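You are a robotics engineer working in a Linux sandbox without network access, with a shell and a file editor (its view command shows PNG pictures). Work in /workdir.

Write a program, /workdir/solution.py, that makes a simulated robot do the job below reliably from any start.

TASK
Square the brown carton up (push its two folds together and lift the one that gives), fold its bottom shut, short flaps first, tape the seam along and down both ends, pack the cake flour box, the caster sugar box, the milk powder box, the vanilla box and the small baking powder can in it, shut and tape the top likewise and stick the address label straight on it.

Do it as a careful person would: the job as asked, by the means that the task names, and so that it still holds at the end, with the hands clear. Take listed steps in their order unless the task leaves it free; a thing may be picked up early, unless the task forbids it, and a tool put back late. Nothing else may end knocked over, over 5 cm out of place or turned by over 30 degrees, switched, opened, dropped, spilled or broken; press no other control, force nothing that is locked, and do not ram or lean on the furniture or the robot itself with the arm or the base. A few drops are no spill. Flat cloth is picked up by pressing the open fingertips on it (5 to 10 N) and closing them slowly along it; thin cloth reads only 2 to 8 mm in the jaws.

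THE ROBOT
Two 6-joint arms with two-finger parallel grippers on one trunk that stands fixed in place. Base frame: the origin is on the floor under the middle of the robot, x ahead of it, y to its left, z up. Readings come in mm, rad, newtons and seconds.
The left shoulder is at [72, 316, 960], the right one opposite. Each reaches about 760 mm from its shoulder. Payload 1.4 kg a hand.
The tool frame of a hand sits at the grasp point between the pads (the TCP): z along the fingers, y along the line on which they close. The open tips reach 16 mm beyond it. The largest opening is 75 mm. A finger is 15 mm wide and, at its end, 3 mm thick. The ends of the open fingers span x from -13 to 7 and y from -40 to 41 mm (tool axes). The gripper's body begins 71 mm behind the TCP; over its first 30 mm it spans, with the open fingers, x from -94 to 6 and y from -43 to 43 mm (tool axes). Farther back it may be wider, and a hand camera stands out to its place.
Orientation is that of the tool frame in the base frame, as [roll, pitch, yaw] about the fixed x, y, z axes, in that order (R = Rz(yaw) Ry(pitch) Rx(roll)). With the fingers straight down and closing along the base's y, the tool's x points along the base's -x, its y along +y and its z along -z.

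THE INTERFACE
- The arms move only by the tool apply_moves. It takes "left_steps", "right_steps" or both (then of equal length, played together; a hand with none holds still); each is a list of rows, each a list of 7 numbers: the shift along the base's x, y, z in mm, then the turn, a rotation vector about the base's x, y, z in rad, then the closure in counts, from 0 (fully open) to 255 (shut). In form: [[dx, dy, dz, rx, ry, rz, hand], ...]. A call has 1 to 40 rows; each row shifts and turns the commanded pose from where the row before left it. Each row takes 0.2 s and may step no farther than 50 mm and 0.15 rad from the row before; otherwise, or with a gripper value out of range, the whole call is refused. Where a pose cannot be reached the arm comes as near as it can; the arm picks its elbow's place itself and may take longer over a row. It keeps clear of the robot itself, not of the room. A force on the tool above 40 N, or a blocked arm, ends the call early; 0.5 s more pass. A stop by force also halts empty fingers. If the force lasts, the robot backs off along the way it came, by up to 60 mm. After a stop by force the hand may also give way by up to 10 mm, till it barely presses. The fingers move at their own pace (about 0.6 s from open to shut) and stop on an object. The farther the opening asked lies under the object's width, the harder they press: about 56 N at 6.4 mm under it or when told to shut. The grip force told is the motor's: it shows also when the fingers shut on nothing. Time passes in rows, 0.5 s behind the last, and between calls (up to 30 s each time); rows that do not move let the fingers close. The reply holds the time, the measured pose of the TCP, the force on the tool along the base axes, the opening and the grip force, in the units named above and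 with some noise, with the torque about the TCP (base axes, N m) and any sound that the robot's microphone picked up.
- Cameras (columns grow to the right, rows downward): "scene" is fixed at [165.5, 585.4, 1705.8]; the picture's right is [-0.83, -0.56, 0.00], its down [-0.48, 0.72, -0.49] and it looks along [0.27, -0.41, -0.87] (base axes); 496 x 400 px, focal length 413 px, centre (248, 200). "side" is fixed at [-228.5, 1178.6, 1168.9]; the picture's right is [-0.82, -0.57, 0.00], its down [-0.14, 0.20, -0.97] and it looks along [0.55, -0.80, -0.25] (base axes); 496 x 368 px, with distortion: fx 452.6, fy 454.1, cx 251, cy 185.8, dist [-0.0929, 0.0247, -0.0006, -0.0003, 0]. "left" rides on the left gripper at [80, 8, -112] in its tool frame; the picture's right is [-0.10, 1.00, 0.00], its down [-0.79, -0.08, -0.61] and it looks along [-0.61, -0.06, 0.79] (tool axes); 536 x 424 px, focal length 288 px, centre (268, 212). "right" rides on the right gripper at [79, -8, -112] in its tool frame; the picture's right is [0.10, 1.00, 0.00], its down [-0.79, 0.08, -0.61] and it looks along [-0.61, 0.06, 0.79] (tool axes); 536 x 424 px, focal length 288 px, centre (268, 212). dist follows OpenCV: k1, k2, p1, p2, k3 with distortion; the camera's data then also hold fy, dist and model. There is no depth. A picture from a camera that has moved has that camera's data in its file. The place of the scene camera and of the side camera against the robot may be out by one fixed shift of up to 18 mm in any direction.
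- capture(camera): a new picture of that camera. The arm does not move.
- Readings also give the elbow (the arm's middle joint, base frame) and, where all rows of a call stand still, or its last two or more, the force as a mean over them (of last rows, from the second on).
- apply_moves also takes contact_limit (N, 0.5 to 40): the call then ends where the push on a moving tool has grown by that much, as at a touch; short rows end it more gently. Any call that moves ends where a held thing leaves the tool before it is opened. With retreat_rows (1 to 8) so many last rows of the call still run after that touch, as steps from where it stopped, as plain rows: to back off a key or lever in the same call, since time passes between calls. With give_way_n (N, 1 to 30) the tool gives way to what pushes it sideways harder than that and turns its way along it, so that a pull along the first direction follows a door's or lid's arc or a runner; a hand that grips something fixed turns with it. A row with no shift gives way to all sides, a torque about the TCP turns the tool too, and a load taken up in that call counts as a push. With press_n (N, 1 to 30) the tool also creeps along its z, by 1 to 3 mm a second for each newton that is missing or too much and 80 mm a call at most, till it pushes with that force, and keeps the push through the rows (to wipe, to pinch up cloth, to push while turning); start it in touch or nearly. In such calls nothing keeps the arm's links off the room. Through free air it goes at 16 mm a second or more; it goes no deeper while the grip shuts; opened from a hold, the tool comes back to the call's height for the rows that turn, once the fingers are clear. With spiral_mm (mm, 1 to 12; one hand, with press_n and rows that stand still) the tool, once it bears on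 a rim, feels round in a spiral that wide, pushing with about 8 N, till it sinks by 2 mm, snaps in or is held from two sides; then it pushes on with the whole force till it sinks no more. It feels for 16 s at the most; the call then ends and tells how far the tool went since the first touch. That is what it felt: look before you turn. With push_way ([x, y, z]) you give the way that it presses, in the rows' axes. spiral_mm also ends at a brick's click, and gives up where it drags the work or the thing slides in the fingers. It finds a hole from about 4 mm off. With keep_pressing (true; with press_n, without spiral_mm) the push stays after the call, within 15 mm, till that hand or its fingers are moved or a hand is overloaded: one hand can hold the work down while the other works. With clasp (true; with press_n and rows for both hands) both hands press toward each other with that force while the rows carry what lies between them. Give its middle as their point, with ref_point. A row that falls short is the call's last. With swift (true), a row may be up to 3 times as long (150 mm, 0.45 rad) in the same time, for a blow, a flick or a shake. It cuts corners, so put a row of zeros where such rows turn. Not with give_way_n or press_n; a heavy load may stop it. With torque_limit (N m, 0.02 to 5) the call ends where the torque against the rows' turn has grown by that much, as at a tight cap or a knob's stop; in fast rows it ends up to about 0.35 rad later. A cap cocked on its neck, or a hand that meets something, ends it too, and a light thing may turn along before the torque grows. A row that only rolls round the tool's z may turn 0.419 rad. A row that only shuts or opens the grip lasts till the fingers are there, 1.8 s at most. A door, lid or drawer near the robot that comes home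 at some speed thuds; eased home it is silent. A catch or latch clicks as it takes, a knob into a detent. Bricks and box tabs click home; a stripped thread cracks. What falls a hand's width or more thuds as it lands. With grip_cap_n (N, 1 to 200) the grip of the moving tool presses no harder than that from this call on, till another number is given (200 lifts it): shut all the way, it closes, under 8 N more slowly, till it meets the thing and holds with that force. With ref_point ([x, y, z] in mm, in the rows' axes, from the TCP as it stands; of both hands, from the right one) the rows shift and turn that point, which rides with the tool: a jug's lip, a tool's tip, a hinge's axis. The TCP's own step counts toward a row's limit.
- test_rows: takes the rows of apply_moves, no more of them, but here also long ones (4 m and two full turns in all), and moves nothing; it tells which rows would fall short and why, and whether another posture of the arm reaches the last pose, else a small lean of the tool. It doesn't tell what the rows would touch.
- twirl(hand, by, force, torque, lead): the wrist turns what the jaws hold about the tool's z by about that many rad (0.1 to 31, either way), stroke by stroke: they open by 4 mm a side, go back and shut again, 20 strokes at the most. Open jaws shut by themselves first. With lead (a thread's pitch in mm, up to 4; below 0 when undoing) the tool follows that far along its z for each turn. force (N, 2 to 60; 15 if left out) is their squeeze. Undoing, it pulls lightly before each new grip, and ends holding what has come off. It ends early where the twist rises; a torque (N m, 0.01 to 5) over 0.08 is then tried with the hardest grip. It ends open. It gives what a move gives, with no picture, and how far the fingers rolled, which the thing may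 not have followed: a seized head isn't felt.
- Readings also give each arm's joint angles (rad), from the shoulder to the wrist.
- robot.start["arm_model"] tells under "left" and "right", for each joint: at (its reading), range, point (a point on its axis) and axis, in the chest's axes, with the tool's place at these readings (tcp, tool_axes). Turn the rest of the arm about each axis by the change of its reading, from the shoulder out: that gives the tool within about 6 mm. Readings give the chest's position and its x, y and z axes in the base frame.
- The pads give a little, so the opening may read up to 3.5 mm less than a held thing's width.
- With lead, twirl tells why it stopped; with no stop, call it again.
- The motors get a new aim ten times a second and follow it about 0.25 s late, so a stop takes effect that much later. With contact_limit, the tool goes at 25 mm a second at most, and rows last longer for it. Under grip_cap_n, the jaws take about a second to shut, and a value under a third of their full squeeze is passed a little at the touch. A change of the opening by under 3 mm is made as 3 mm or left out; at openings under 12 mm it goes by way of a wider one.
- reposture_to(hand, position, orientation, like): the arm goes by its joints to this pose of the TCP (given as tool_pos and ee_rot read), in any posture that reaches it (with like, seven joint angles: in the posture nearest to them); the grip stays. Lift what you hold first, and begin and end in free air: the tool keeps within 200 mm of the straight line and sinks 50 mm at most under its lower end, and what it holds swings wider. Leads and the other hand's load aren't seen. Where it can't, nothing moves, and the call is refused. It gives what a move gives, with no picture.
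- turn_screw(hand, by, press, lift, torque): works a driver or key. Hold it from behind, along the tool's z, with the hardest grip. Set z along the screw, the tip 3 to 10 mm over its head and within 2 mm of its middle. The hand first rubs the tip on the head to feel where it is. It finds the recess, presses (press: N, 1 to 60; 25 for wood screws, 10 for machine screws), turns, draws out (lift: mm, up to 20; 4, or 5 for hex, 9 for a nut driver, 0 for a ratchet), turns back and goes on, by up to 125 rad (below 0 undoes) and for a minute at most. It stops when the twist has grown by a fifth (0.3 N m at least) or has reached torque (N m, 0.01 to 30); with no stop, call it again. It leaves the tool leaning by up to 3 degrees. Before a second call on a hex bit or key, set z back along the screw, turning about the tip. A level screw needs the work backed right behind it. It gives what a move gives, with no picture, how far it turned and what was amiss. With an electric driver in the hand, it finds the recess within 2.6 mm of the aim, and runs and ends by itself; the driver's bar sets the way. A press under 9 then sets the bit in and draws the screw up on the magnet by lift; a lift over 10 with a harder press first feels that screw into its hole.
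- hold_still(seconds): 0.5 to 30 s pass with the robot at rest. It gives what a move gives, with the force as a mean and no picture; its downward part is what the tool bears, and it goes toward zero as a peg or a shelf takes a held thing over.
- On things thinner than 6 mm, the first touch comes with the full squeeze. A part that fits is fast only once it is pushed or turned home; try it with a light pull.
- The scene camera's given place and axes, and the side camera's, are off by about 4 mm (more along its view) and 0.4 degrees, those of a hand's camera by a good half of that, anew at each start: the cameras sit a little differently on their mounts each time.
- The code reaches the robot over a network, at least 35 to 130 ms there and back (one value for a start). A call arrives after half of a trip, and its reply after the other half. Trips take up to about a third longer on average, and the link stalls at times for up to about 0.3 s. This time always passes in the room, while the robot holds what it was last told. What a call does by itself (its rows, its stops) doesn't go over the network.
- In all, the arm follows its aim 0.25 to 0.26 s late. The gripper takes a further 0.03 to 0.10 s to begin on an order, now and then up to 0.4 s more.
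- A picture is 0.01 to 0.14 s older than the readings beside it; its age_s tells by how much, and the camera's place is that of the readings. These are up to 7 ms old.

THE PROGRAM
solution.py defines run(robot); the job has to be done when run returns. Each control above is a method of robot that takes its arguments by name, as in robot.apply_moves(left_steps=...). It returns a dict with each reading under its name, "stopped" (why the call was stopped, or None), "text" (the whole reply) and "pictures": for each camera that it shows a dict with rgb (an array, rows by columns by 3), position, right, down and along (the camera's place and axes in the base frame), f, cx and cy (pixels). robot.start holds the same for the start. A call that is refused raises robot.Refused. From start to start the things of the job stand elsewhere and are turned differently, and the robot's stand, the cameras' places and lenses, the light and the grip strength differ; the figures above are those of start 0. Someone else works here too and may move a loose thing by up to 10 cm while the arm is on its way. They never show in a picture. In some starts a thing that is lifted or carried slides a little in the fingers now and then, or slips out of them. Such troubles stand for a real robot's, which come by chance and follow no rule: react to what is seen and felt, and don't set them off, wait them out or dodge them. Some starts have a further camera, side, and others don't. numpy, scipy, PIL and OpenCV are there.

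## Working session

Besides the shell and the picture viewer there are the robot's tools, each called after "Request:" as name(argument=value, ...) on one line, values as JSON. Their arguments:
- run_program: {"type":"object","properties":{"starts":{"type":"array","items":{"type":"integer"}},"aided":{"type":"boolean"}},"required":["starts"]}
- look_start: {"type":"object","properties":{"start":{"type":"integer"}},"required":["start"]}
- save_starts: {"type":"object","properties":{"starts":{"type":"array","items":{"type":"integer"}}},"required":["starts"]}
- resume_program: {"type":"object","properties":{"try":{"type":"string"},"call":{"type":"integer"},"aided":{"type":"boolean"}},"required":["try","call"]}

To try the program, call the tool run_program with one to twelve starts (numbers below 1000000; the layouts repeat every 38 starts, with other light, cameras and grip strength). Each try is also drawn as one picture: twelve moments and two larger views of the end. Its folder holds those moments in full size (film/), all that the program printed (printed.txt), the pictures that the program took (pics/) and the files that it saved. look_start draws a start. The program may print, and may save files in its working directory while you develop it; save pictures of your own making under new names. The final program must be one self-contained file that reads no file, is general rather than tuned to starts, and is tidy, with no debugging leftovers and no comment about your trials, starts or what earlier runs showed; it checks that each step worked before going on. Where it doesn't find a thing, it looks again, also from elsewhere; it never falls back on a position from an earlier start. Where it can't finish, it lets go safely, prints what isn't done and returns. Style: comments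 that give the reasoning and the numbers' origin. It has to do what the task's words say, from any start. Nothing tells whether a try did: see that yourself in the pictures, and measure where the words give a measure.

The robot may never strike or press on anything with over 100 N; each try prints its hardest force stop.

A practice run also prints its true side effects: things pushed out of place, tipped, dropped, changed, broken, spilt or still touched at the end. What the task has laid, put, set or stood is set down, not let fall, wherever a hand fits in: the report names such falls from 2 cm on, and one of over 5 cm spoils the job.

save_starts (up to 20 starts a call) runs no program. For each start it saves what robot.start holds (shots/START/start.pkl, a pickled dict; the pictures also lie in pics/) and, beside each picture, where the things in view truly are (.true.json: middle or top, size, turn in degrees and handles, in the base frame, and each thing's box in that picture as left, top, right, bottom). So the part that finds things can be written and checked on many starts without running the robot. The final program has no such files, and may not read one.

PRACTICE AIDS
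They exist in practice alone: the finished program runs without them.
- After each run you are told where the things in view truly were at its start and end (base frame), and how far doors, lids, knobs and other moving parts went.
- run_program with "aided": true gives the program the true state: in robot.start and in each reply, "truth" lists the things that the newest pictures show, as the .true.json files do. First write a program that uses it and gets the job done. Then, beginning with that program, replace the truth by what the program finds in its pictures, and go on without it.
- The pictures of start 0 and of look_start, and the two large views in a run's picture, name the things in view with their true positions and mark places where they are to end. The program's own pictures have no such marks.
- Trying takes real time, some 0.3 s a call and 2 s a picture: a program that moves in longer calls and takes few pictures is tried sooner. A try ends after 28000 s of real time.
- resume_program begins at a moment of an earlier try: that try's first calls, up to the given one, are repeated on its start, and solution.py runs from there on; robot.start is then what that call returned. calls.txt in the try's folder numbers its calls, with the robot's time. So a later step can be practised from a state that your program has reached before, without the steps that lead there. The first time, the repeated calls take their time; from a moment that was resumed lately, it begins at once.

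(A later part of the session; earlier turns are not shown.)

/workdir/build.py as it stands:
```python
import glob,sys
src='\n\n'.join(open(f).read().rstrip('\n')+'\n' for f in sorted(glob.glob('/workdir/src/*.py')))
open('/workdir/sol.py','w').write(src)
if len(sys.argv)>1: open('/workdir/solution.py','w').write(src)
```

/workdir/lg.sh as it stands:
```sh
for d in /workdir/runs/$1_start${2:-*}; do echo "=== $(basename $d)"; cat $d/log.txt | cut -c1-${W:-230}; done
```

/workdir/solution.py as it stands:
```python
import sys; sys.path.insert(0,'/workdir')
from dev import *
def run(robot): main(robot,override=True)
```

```bash
cd /workdir && wc -l src/*.py && cat stub.sh && cat dev.py
```

```text
   214 src/a_base.py
   280 src/b_robot.py
   126 src/b_room.py
   190 src/c_calib.py
   231 src/c_sight.py
   109 src/d_carton.py
    45 src/e_things.py
   101 src/f_poses.py
   225 src/g_job.py
   241 src/h_erect.py
   132 src/i_shut.py
   192 src/j_tape.py
   160 src/k_move.py
   180 src/l_pack.py
    84 src/m_label.py
    58 src/z_run.py
  2568 total
cd /workdir; python3 build.py
cat > solution.py <<E
import sys; sys.path.insert(0,'/workdir')
from dev import *
def run(robot): main(robot,$1)
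E
python3 -c "import solution" && echo ok
# development harness: runs sol.STEPS with logging against the truth, checkpoints, saved views
import sys,pickle,os,glob,time,traceback
import numpy as np
np.set_printoptions(precision=1,suppress=True,linewidth=170)
import sol
from scipy.optimize import least_squares
cv2=sol.cv2; cv2.setNumThreads(1)
from sol import *
KNOWN=('clock','left_','right_','chest','left joints allow','right joints allow','stops so far')
OPT=dict(override=False,verbose=False,scene=False)
class Link:
    def __init__(s,robot,n=0): s.r=robot; s.start=robot.start; s.Refused=robot.Refused; s.n=n; s.truth={}; s.last={}; s.clock=robot.start.get('clock',0)
    def __getattr__(s,name):
        f=getattr(s.r,name)
        def call(**kw):
            try: r=f(**kw)
            except Exception as e: print('   ! refused',s.n,where(),str(e)[:200]); raise
            s.n+=1; s.clock=r.get('clock',s.clock)
            if name=='capture': s.last={t['name']:t for t in r.get('truth') or []}; s.truth.update(s.last)
            else:
                s.truth={}
                x=[l for l in r['text'].split('\n') if not l.startswith(KNOWN)]
                if x: print('   !',s.n,where(),' | '.join(x)[:200],file=MOVES if all(l.startswith('heard: rip') or l=='heard: snap' for l in x) else sys.stdout)
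            return r
        return call
SKIP={'call','send','play','follow','lead','lead_both','shift','grip','travel','settle','pictures','locate','approach','look','confirm','where','_follow','_locate','_look','_confirm','<lambda>','<listcomp>','<dictcomp>','_require','require','_choose','choose','go','_send'}
def where():
    f=sys._getframe(1)
    while f.f_back and f.f_code.co_name in SKIP: f=f.f_back
    return '%s:%d'%(f.f_code.co_name,f.f_lineno-f.f_code.co_firstlineno)
FR=[np.zeros(3),np.eye(3)]
def to_arm(p): return FR[1]@vec(*p)+FR[0]
TNAME={CAN:'small baking powder can',TAPE_GUN:'red tape gun',**{n:n for n in (FLOUR,SUGAR,MILK,VANILLA,ADDRESS)}}
def fit_frame(job,T):
    P=[(vec(*T[t]['centre']),job.things[n].p,n) for n,t in TNAME.items() if t in T and n in job.things]
    if 'brown carton' in T: w=job.carton.wall(NEAR); P.append((vec(*T['brown carton']['centre']),w[0]+1.75*w[1],CARTON))
    r=lambda x:np.ravel([(rot(Z,x[2]+1e-9)@a-b)[:2]+x[:2] for a,b,_ in P])
    x=least_squares(r,np.zeros(3),loss='soft_l1').x; FR[:]=vec(*x[:2],0),rot(Z,x[2]+1e-9)
    print('frame',x,' '.join('%s(%.0f,%.0f)'%(p[2].split()[-2 if 'box' in p[2] else -1],*e) for p,e in zip(P,r(x).reshape(-1,2))))
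def variants(c): return [c,c.ends_swapped(),c.faces_swapped(),c.faces_swapped().ends_swapped()]
WN={'front':NEAR,'back':FAR,'left':LEFT,'right':RIGHT}
def true_carton(T,guess):
    obs=[((UP if n.split()[3]=='bottom' else DOWN,WN[n.split()[2]]),to_arm(t['pivot']),FR[1]@vec(*t['axis']),t['now']) for n,t in T.items() if n.endswith('flap')]
    if len(obs)<2: return None
    w=[T['brown carton '+n]['now'] if n!='back wall' else 180-T['brown carton '+n]['now'] for n in ('left wall','right wall','back wall') if 'brown carton '+n in T]
    best=None
    for k,g in enumerate(variants(guess)):
        c=g.but(skew=w[0] if w else g.skew,flaps={**g.flaps,**{o[0]:o[3] for o in obs}})
        def res(x):
            d=c.changed(x); o=[]
            for (e,wl),p,a,_ in obs:
                cr,way,n=d.flap(wl,0,e); o+=[cr+1.75*n-p,60*(cross(n,way)-a)]
            return np.r_[np.ravel(o),x[3:]*.005]
        s=least_squares(res,np.zeros(6)); cost=np.linalg.norm(s.x[3:])/57+np.abs(s.fun).max()/20
        if best is None or cost<best[0]:
            t=variants(c.changed(s.x))[k]; mark=variants(g.but(flaps={**dict.fromkeys(FLAPS,0),**{o[0]:1 for o in obs}}))[k]
            t.seen=[key for key in FLAPS if mark.flaps[key]]; t.has_skew=bool(w); t.res=np.abs(s.fun).max(); best=cost,t
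    return best[1]
def true_thing(name,T,guess):
    if name==CARTON: return true_carton(T,guess)
    t=T.get(TNAME.get(name))
    if t:
        per=90 if name in(TAPE_GUN,ADDRESS) else 180; d=(t['yaw']+azimuth(FR[1][:,0])-azimuth(guess.R[:,0])+per/2)%per-per/2
        o=guess.at(to_arm(t['centre']),rot(Z,d+1e-9)@guess.R); o.tilt=t.get('tilt'); return o
def brief(c):
    if not isinstance(c,Carton): return '(%.0f,%.0f,%.0f) az%.0f'%(*c.p,azimuth(c.R[:,0]))
    return '(%.0f,%.0f,%.0f) az%.0f sk%.0f '%(*c.p,azimuth(c.along),c.skew)+','.join('%.0f'%c.flaps[UP,w] for w in WALLS)
def differ(c,t):
    e=(c.p-t.p); r=np.degrees(rotvec(c.R@t.R.T))
    if not isinstance(c,Carton): return 'd(%.0f,%.0f,%.0f) yaw%.1f tilt%s'%(*e,r[2],t.tilt),np.abs(e[:2]).max()>9 or abs(r[2])>6
    f=[c.flaps[UP,w]-t.flaps[UP,w] if (UP,w) in t.seen else None for w in WALLS]
    low=[t.flaps[k] for k in t.seen if k[0]==DOWN and abs(t.flaps[k]-c.flaps[k])>5]
    return ('d(%.0f,%.0f,%.0f) r(%.0f,%.0f,%.1f) '%(*e,*r)+('sk%.0f '%(c.skew-t.skew) if t.has_skew else '')+','.join('?' if v is None else '%.0f'%v for v in f)+(' low%s'%low if low else ''),
            np.abs(e).max()>9 or abs(r[2])>4 or abs(c.skew-t.skew)>6 or max(abs(v or 0) for v in f)>9)
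def bare(v):
    v=copy(v); v.__dict__={k:x for k,x in v.__dict__.items() if k not in('gradients','edge_maps')}; v.colour_maps={}; return v
VIEWS=[]
look0=Robot.look
def _look(s,hand):
    v=look0(s,hand); v.truth=s.link.last; v.n=s.link.n; v.tool=s.arm[hand].pose(); v.width=s.arm[hand].width; v.hold=s.hold; VIEWS.append(v)
    if sys._getframe(1).f_code.co_name in('confirm_hold','pack','lay_label'): pickle.dump(dict(views=[bare(v)],things=dict(s.things),frame=list(FR),where=where(),packed=list(s.packed)),open('shot_%04d.pkl'%s.link.n,'wb'))
    return v
Robot.look=_look
def record(kind,job,**k):
    things={n:t for n,t in job.things.items()}
    pickle.dump(dict(views=[bare(v) for v in VIEWS],things=things,frame=list(FR),where=where(),**k),open('%s_%04d.pkl'%(kind,job.link.n),'wb'))
merit0=sol.merit; MER=[]
def _merit(*a): m=merit0(*a); MER.append(m); return m
sol.merit=_merit
locate0=Job.locate
def _locate(s,name,*g,**k):
    VIEWS.clear(); MER.clear(); guess=g[0] if g else s.things[name]; t0=time.process_time()
    try: c=locate0(s,name,*g,**k); err=None
    except Trouble as e: c,err=guess,e
    t1=time.process_time()-t0
    if OPT['scene']: s.link.capture(camera='scene')
    t=true_thing(name,s.link.truth,c); d,bad=differ(c,t) if t else ('',False)
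    print('#%d %s %s %s m%.2f/%dv %.0fs %s%s'%(s.link.n,where(),name.split()[-2 if 'box' in name else -1],brief(c),max(MER or [0]),len(VIEWS),t1,d,' BAD' if bad or err else ''))
    record('loc',s,name=name,guesses=g or (guess,),result=c,true=t)
    if OPT['override'] and t and (bad or err):
        s.note(name,t); return t
    if err: raise err
    return c
Job.locate=_locate
confirm0=Job.confirm
def _confirm(s,name,*hands):
    VIEWS.clear(); MER.clear(); c=s.things[name]; err=None
    try: confirm0(s,name,*hands)
    except Trouble as e: err=e
    t=true_thing(name,s.link.truth,c); d,bad=differ(c,t) if t else ('',False)
    if err or bad or OPT['verbose']: print('   c',s.link.n,where(),np.round(np.array(MER)*100),d,err or '')
    record('con',s,name=name,true=t,merit=list(MER))
    if err and not(OPT['override'] and not bad): raise err
Job.confirm=_confirm
follow0=Robot.follow
def _follow(s,paths,*a,**k):
    try: follow0(s,paths,*a,**k)
    finally:
        o=''
        for h in paths:
            m=s.arm[h]; p,R=m.pose(); o+=' %s%s e%s r%s F%s w%.1f'%(h[0],np.int32(np.round(m.point(m.touch))),np.int32(np.round(m.point(m.touch)-m.aim[0]-m.aim[1]@m.touch)),np.int32(np.round(np.degrees(rotvec(R@m.aim[1].T)))),np.int32(np.round(m.force)),m.width)
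        print(s.link.n,where(),o,file=MOVES)
Robot.follow=_follow
send0=Robot.send; LAG=[]
def _send(s,commands,**k):
    try: send0(s,commands,**k)
    finally:
        for h in commands:
            a=s.arm[h]; LAG.append(dict(n=s.link.n,where=where(),hand=h,rows=np.float32([joints_for(h,*c[:2])[0] for c in commands[h]]),q=a.q,way=a.way.copy(),bias=a.bias.copy(),load=a.load,push=a.push,touch=a.touch,force=a.force,twist=a.twist,aim=a.reading_for(a.aim),stopped=s.reading.get('stopped')))
Robot.send=_send
tape0=sol.tape_on
def _tape(views,points,across,normal):
    r=tape0(views,points,across,normal); print('   tape',''.join('#' if x else '.' for x in r),end='\n' if normal[2]<.5 else '')
    pickle.dump(dict(views=[bare(v) for v in views],args=(points,across,normal)),open('tape_%04d_%d.pkl'%(views[-1].n,normal[2]>.5),'wb')); return r
sol.tape_on=_tape
choose0=Job.choose
def _choose(s,work,thing=None):
    e,c=s.best_choice(work,thing or s.carton)
    if e<3: print('   low',where(),c,round(e))
    return choose0(s,work,thing)
Job.choose=_choose
def save_ck(job,k):
    job.grip({h:a.grip for h,a in job.arm.items()},wait=1)
    d={a:b for a,b in job.__dict__.items() if a not in('link','reading')}
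    pickle.dump((job.link.n,d,list(FR)),open('ck_%d.pkl'%k,'wb')); print('== ck%d call %d t%.0f'%(k,job.link.n,job.link.clock))
def begin(robot,frm=None,**opt):
    global MOVES
    OPT.update(opt); sys.stdout=open('log.txt','w',buffering=1); MOVES=open('moves.txt','w',buffering=1)
    if frm is None: return Job(Link(robot)),0
    run_,k=frm; n,d,fr=pickle.load(open(glob.glob(f'/workdir/runs/{run_}*')[0]+f'/ck_{k}.pkl','rb')); FR[:]=fr
    L=Link(robot,n); L.start=pickle.load(open('/workdir/shots/0/start.pkl','rb')); job=Job(L); job.__dict__.update(d); job.reading=robot.start
    for h,a in job.arm.items():
        old=a.read_pose[0]; a.read(robot.start); assert np.linalg.norm(old-a.read_pose[0])<8,'RESUME MISMATCH'
    return job,k
def main(robot,frm=None,upto=99,steps=None,**opt):
    job,k0=begin(robot,frm,**opt)
    for k,(name,step) in enumerate(STEPS):
        if k<k0 or k>=upto or (steps and k not in steps): continue
        t=time.process_time(); VIEWS.clear(); MER.clear()
        try: step(job)
        except Exception as e:
            print('FAILED',name,repr(e),[f'{f.name}:{f.lineno}' for f in traceback.extract_tb(sys.exc_info()[2])][1:]); job.link.capture(camera='scene'); break
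        finally:
            pickle.dump(LAG,open('lag.pkl','wb'))
            if k==0:
                T={t['name']:t for t in robot.start.get('truth',[])}
                for v in VIEWS: T.update(v.truth)
                if T and CARTON in job.things: fit_frame(job,T)
                record('survey',job); print('edge',job.table_edge,'views',len(VIEWS),'carton',CARTON in job.things and brief(job.carton))
        print('-- %s cpu %.0fs'%(name,time.process_time()-t),end=' '); save_ck(job,k+1)
    return job
```

```bash
cd /workdir && for s in 40 42 56; do W=170 bash lg.sh 072 $s; done 2>&1 | head -200
```

```text
=== 072_start40
frame [-9.4  1.  -0.7] can(-1,0) gun(-1,-1) flour(0,0) sugar(0,0) powder(0,0) vanilla(-0,0) label(1,-4) carton(1,0)
edge 105.9426304574566 views 20 carton (401,-102,746) az98 sk2 0,0,0,0
-- finding the things cpu 30s == ck1 call 34 t81
#49 release_gun:4 gun (458,-364,779) az-66 m0.87/1v 0s d(1,-2,2) yaw0.1 tilt0
-- readying the tape gun cpu 1s == ck2 call 50 t107
#65 find_lying:1 carton (406,-107,747) az89 sk2 0,0,0,0 m0.57/2v 1s d(-1,-2,1) r(-0,0,0.2) sk0 0,0,0,0
#96 find_lying:1 carton (425,-22,819) az88 sk93 0,0,0,0 m0.58/2v 1s d(1,3,1) r(0,-0,-0.3) sk1 -1,0,?,0
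-- squaring the carton up cpu 4s == ck3 call 97 t193
   ! 117 carry_to:19 stopped in row 9 (left hand): the held thing left the tool; the commanded pose is now the measured one
#117 carry_to:19 carton (406,-20,866) az105 sk90 0,0,0,0 m0.21/4v 17s  BAD
While trying to stand the carton up: stopped in row 9 (left hand): the held thing left the tool; the commanded pose is now the measured one.
#130 attempt:11 carton (406,-20,866) az105 sk90 0,0,0,0 m0.32/6v 38s d(80,-163,-9) r(-3,3,-24.3) sk3 -1,0,-0,-0 BAD
-- standing it up cpu 57s == ck4 call 131 t300
#151 fold_short_flaps:17 carton (326,143,874) az129 sk87 91,91,0,0 m0.37/6v 16s d(21,77,2) r(0,2,-11.9) sk18 83,79,2,2 BAD
While trying to fold the short flaps: a short flap is not folded.
#156 attempt:11 carton (306,66,873) az141 sk69 8,12,-1,-3 m0.57/2v 2s d(1,-1,1) r(-1,1,-0.1) sk0 -0,-0,1,-1
#170 carry_to:19 carton (412,-18,867) az118 sk75 5,12,6,-2 m0.49/2v 7s d(2,1,1) r(1,-3,-0.1) sk-0 -3,0,7,-1
While trying to fold the short flaps: the left arm cannot reach [ 441.   -8. 1061.].
#175 attempt:11 carton (413,-19,866) az118 sk75 5,12,3,-3 m0.54/2v 2s d(4,1,-1) r(-0,-1,-0.2) sk0 -3,-0,4,-1
While trying to fold the short flaps: the left arm cannot reach [ 442.  -21. 1089.].
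#180 attempt:11 carton (413,-20,866) az118 sk75 7,12,2,-2 m0.54/2v 2s d(3,-0,-0) r(-0,-0,-0.6) sk0 -1,-0,3,-1
FAILED folding the bottom shut Trouble('could not fold the short flaps') ['shut_bottom:2558', 'fold_shut:1911', 'attempt:1496']
=== 072_start42
frame [-5.5  5.9 -0.6] can(-0,1) gun(0,0) flour(0,-0) sugar(-0,-0) powder(0,0) vanilla(0,-0) label(0,-0) carton(-0,-0)
edge 276.6952020700021 views 20 carton (472,-27,746) az60 sk2 0,0,0,0
-- finding the things cpu 32s == ck1 call 34 t81
#49 release_gun:4 gun (564,-404,779) az-75 m0.92/1v 0s d(0,-2,2) yaw0.7 tilt0
-- readying the tape gun cpu 0s == ck2 call 50 t110
#83 find_lying:1 carton (518,-5,810) az64 sk76 0,0,0,0 m0.46/2v 8s d(-5,-12,-2) r(0,0,0.0) sk11 0,0,?,0 BAD
While trying to square the carton up: the carton sprang back out of square.
#88 find_lying:1 carton (523,6,812) az64 sk66 0,0,0,0 m0.58/2v 1s d(0,-1,-0) r(0,0,0.2) sk0 0,0,?,0
#113 find_lying:1 carton (540,28,818) az66 sk90 0,0,0,0 m0.60/2v 1s d(0,-1,-0) r(-0,-0,0.0) sk0 -1,0,?,0
-- squaring the carton up cpu 13s == ck3 call 114 t244
   low carry_to:2 ((48, 20, 22),) -18
While trying to stand the carton up: the hands have no room for the next step.
#119 attempt:11 carton (540,27,818) az66 sk89 0,0,0,0 m0.61/2v 1s d(0,-2,-0) r(-0,-0,-0.1) sk-0 -1,0,?,0
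   low carry_to:2 ((48, 20, 22),) -18
While trying to stand the carton up: the hands have no room for the next step.
#124 attempt:11 carton (540,26,818) az66 sk90 0,0,0,0 m0.61/2v 1s d(0,-2,-0) r(-0,-0,-0.1) sk0 -1,0,-1,0
   low carry_to:2 ((48, 20, 22),) -18
While trying to stand the carton up: the hands have no room for the next step.
#129 attempt:11 carton (540,27,818) az66 sk90 0,0,0,0 m0.62/2v 1s d(0,-2,-0) r(-0,-0,-0.1) sk0 -1,0,-1,0
FAILED standing it up Trouble('could not stand the carton up') ['stand_carton:2554', 'attempt:1496']
=== 072_start56
frame [-2.7 -5.1  1.1] can(-1,-0) gun(0,-1) flour(-0,0) sugar(-0,0) powder(0,0) vanilla(0,1) label(-0,-1) carton(0,1)
edge 119.41716756892004 views 21 carton (328,-25,747) az86 sk2 0,0,0,0
-- finding the things cpu 32s == ck1 call 37 t85
#52 release_gun:4 gun (453,-349,779) az-68 m0.93/1v 0s d(-1,-1,2) yaw0.3 tilt0
-- readying the tape gun cpu 0s == ck2 call 53 t113
#67 find_lying:1 carton (385,-14,747) az78 sk2 0,0,0,0 m0.57/2v 1s d(-1,-3,0) r(-0,0,0.4) sk0 0,0,0,0
   low open_folds:2 (-10,) -2
   ! 76 open_folds:25 right hand out of reach, approached as far as the arm can: row 1 (row 1: the arm would meet the robot's body; short by 5.0 mm and 0.0 rad)
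While trying to square the carton up: a move fell short.
#85 find_lying:1 carton (385,-14,747) az78 sk2 0,0,0,0 m0.57/2v 1s d(-1,-3,0) r(-0,0,0.4) sk0 0,0,0,0
#100 find_lying:1 carton (418,11,744) az94 sk2 0,0,0,0 m0.59/2v 1s d(0,1,-2) r(-0,0,0.4) sk0 0,0,0,0
   low open_folds:2 (-25,) -5
While trying to square the carton up: the hands have no room for the next step.
#105 find_lying:1 carton (419,10,743) az94 sk2 0,0,0,0 m0.60/2v 1s d(0,1,-3) r(-0,-0,0.3) sk0 0,0,0,0
#120 find_lying:1 carton (430,10,744) az97 sk2 0,0,0,0 m0.59/2v 1s d(-0,1,-2) r(-0,0,0.4) sk0 0,0,0,0
   low open_folds:2 (-10,) -8
While trying to square the carton up: the hands have no room for the next step.
#125 find_lying:1 carton (430,10,744) az97 sk2 0,0,0,0 m0.60/2v 1s d(-0,1,-2) r(-0,0,0.4) sk0 0,0,0,0
FAILED squaring the carton up Trouble('could not square the carton up') ['erect_carton:2549', 'attempt:1496']
```

```bash
cd /workdir && for s in 67 38 61; do W=170 bash lg.sh 072 $s; done 2>&1 | head -200
```

```text
=== 072_start67
frame [-14.4  -2.1   1.4] can(-1,1) gun(-1,-1) flour(-0,1) sugar(0,-0) powder(0,0) vanilla(-0,0) label(0,-1) carton(1,0)
edge 98.41080525739261 views 20 carton (376,66,747) az88 sk2 0,0,0,0
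-- finding the things cpu 32s == ck1 call 34 t81
#49 release_gun:4 gun (504,-268,779) az-60 m0.93/1v 0s d(1,-2,2) yaw0.3 tilt0
-- readying the tape gun cpu 0s == ck2 call 50 t107
#62 find_lying:1 carton (420,70,748) az81 sk2 0,0,0,0 m0.53/2v 1s d(-1,-4,1) r(0,0,0.4) sk0 0,?,-0,0
#93 find_lying:1 carton (440,143,817) az84 sk93 0,0,0,0 m0.57/2v 1s d(0,-2,-1) r(0,-0,0.3) sk0 -1,0,?,0
-- squaring the carton up cpu 4s == ck3 call 94 t193
#110 carry_to:19 carton (420,89,866) az118 sk75 -0,1,-1,-5 m0.60/2v 2s d(5,-0,-0) r(-0,1,0.3) sk0 -1,1,-1,-0
-- standing it up cpu 5s == ck4 call 111 t230
#125 carry_to:19 carton (427,62,865) az120 sk75 -2,1,2,-9 m0.61/2v 2s d(4,-1,-1) r(1,0,0.6) sk0 -3,1,2,-2
#148 carry_to:19 carton (418,60,867) az120 sk90 -2,1,2,-9 m0.20/6v 34s d(58,95,-66) r(13,3,85.2) sk-4 -2,0,12,-10 BAD
   low fold_short_flaps:4 (34,) -35
While trying to fold the short flaps: the hands have no room for the next step.
#163 attempt:11 carton (360,-35,933) az34 sk94 0,1,-10,0 m0.27/6v 33s d(27,7,62) r(-8,8,5.6) sk2 0,0,-2,-0 BAD
While trying to fold the short flaps: the fingers cannot get at the far flap.
#168 attempt:11 carton (338,-43,870) az29 sk93 1,-0,-9,-0 m0.63/2v 2s d(5,-1,-0) r(-0,1,-0.1) sk1 1,-2,-1,-0
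While trying to fold the short flaps: the fingers cannot get at the far flap.
#173 attempt:11 carton (338,-41,870) az28 sk93 0,-0,-9,-0 m0.63/2v 2s d(5,1,-0) r(-0,1,-0.3) sk1 1,-1,-1,-0
FAILED folding the bottom shut Trouble('could not fold the short flaps') ['shut_bottom:2558', 'fold_shut:1911', 'attempt:1496']
=== 072_start38
frame [ 6.6 -2.2 -1.4] can(-2,0) gun(-3,-1) flour(0,1) sugar(1,0) powder(-0,1) vanilla(0,0) label(1,-4) carton(0,-0)
edge 343.85896856963296 views 20 carton (498,7,746) az79 sk2 0,0,0,0
-- finding the things cpu 33s == ck1 call 34 t80
#49 release_gun:4 gun (596,-324,780) az-61 m0.87/1v 0s d(3,-0,3) yaw0.4 tilt0
-- readying the tape gun cpu 0s == ck2 call 50 t107
#81 find_lying:1 carton (517,76,818) az82 sk93 0,0,0,0 m0.57/2v 1s d(1,3,-0) r(0,0,0.4) sk0 0,0,?,0
-- squaring the carton up cpu 2s == ck3 call 82 t166
#98 carry_to:19 carton (480,20,866) az110 sk76 1,-1,-0,0 m0.59/2v 2s d(2,2,-0) r(-0,1,-0.1) sk1 1,-1,-1,0
-- standing it up cpu 5s == ck4 call 99 t203
   ! 118 carry_to:19 stopped in row 12 (left hand): the held thing left the tool; the commanded pose is now the measured one
#118 carry_to:19 carton (478,0,867) az110 sk90 1,-1,-0,0 m0.18/4v 18s  BAD
While trying to fold the short flaps: stopped in row 12 (left hand): the held thing left the tool; the commanded pose is now the measured one.
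#131 attempt:11 carton (478,0,867) az110 sk90 1,-1,-0,0 m0.20/6v 32s d(165,-182,5) r(4,12,-35.8) sk4 1,-1,-1,1 BAD
While trying to fold the short flaps: the fingers missed the flap.
#144 attempt:11 carton (314,182,862) az145 sk86 -1,1,1,-3 m0.61/2v 2s d(1,0,0) r(0,1,0.4) sk-0 -1,1,1,-2
#166 carry_to:19 carton (490,-40,890) az105 sk90 -1,1,1,-3 m0.29/6v 34s d(8,-11,24) r(-7,-9,0.8) sk15 -1,1,1,-4 BAD
While trying to fold the short flaps: the left arm cannot reach [ 491.  -17. 1092.].
#171 attempt:11 carton (485,-28,866) az104 sk75 0,-1,0,1 m0.56/2v 2s d(4,1,-0) r(-0,0,-0.3) sk0 0,-1,-0,0
FAILED folding the bottom shut Trouble('could not fold the short flaps') ['shut_bottom:2558', 'fold_shut:1911', 'attempt:1496']
=== 072_start61
frame [-12.3   2.2  -1.4] can(-1,0) gun(-0,-1) flour(1,0) sugar(0,0) powder(0,0) vanilla(0,1) label(1,-2) carton(-0,-0)
edge 273.27598112664595 views 20 carton (441,104,746) az89 sk2 0,0,0,0
-- finding the things cpu 30s == ck1 call 34 t78
#49 release_gun:4 gun (558,-237,779) az-62 m0.95/1v 0s d(-0,0,2) yaw0.2 tilt0
-- readying the tape gun cpu 0s == ck2 call 50 t104
#81 find_lying:1 carton (453,187,818) az91 sk93 0,0,0,0 m0.64/2v 1s d(2,1,-1) r(-0,0,0.4) sk0 -1,0,?,0
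-- squaring the carton up cpu 2s == ck3 call 82 t164
#98 carry_to:19 carton (421,99,868) az117 sk67 2,2,1,-5 m0.61/2v 6s d(3,2,2) r(1,1,0.5) sk1 1,2,1,-1
-- standing it up cpu 9s == ck4 call 99 t204
While trying to fold the short flaps: the left arm cannot reach [ 512.   88. 1021.].
#104 attempt:11 carton (419,100,869) az116 sk67 4,-1,1,-4 m0.65/2v 2s d(1,4,2) r(0,0,-0.1) sk0 3,-1,0,-0
#118 carry_to:19 carton (427,53,867) az118 sk74 2,-1,0,-7 m0.65/2v 2s d(4,3,1) r(-0,0,-0.1) sk-0 1,-1,0,-1
#132 carry_to:19 carton (419,62,867) az121 sk75 -0,-1,1,-9 m0.64/2v 2s d(6,2,0) r(0,0,0.5) sk-0 -2,-1,1,-2
#152 fold_short_flaps:17 carton (419,62,867) az121 sk75 91,91,1,-9 m0.37/6v 16s d(-30,4,0) r(0,1,-56.9) sk20 89,86,1,-2 BAD
While trying to fold the short flaps: a short flap is not folded.
#157 attempt:11 carton (454,61,868) az178 sk55 2,6,-0,-7 m0.62/2v 2s d(6,3,1) r(0,1,-0.4) sk0 -0,1,-1,0
#175 carry_to:19 carton (418,65,870) az120 sk68 4,2,1,-2 m0.50/4v 9s d(2,11,3) r(0,0,0.2) sk6 2,-3,1,5 BAD
While trying to fold the short flaps: the left arm cannot reach [ 481.   61. 1060.].
#180 attempt:11 carton (422,55,867) az120 sk61 -1,5,2,-9 m0.65/2v 2s d(5,1,1) r(1,0,0.1) sk-0 -4,0,2,-3
FAILED folding the bottom shut Trouble('could not fold the short flaps') ['shut_bottom:2558', 'fold_shut:1911', 'attempt:1496']
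```

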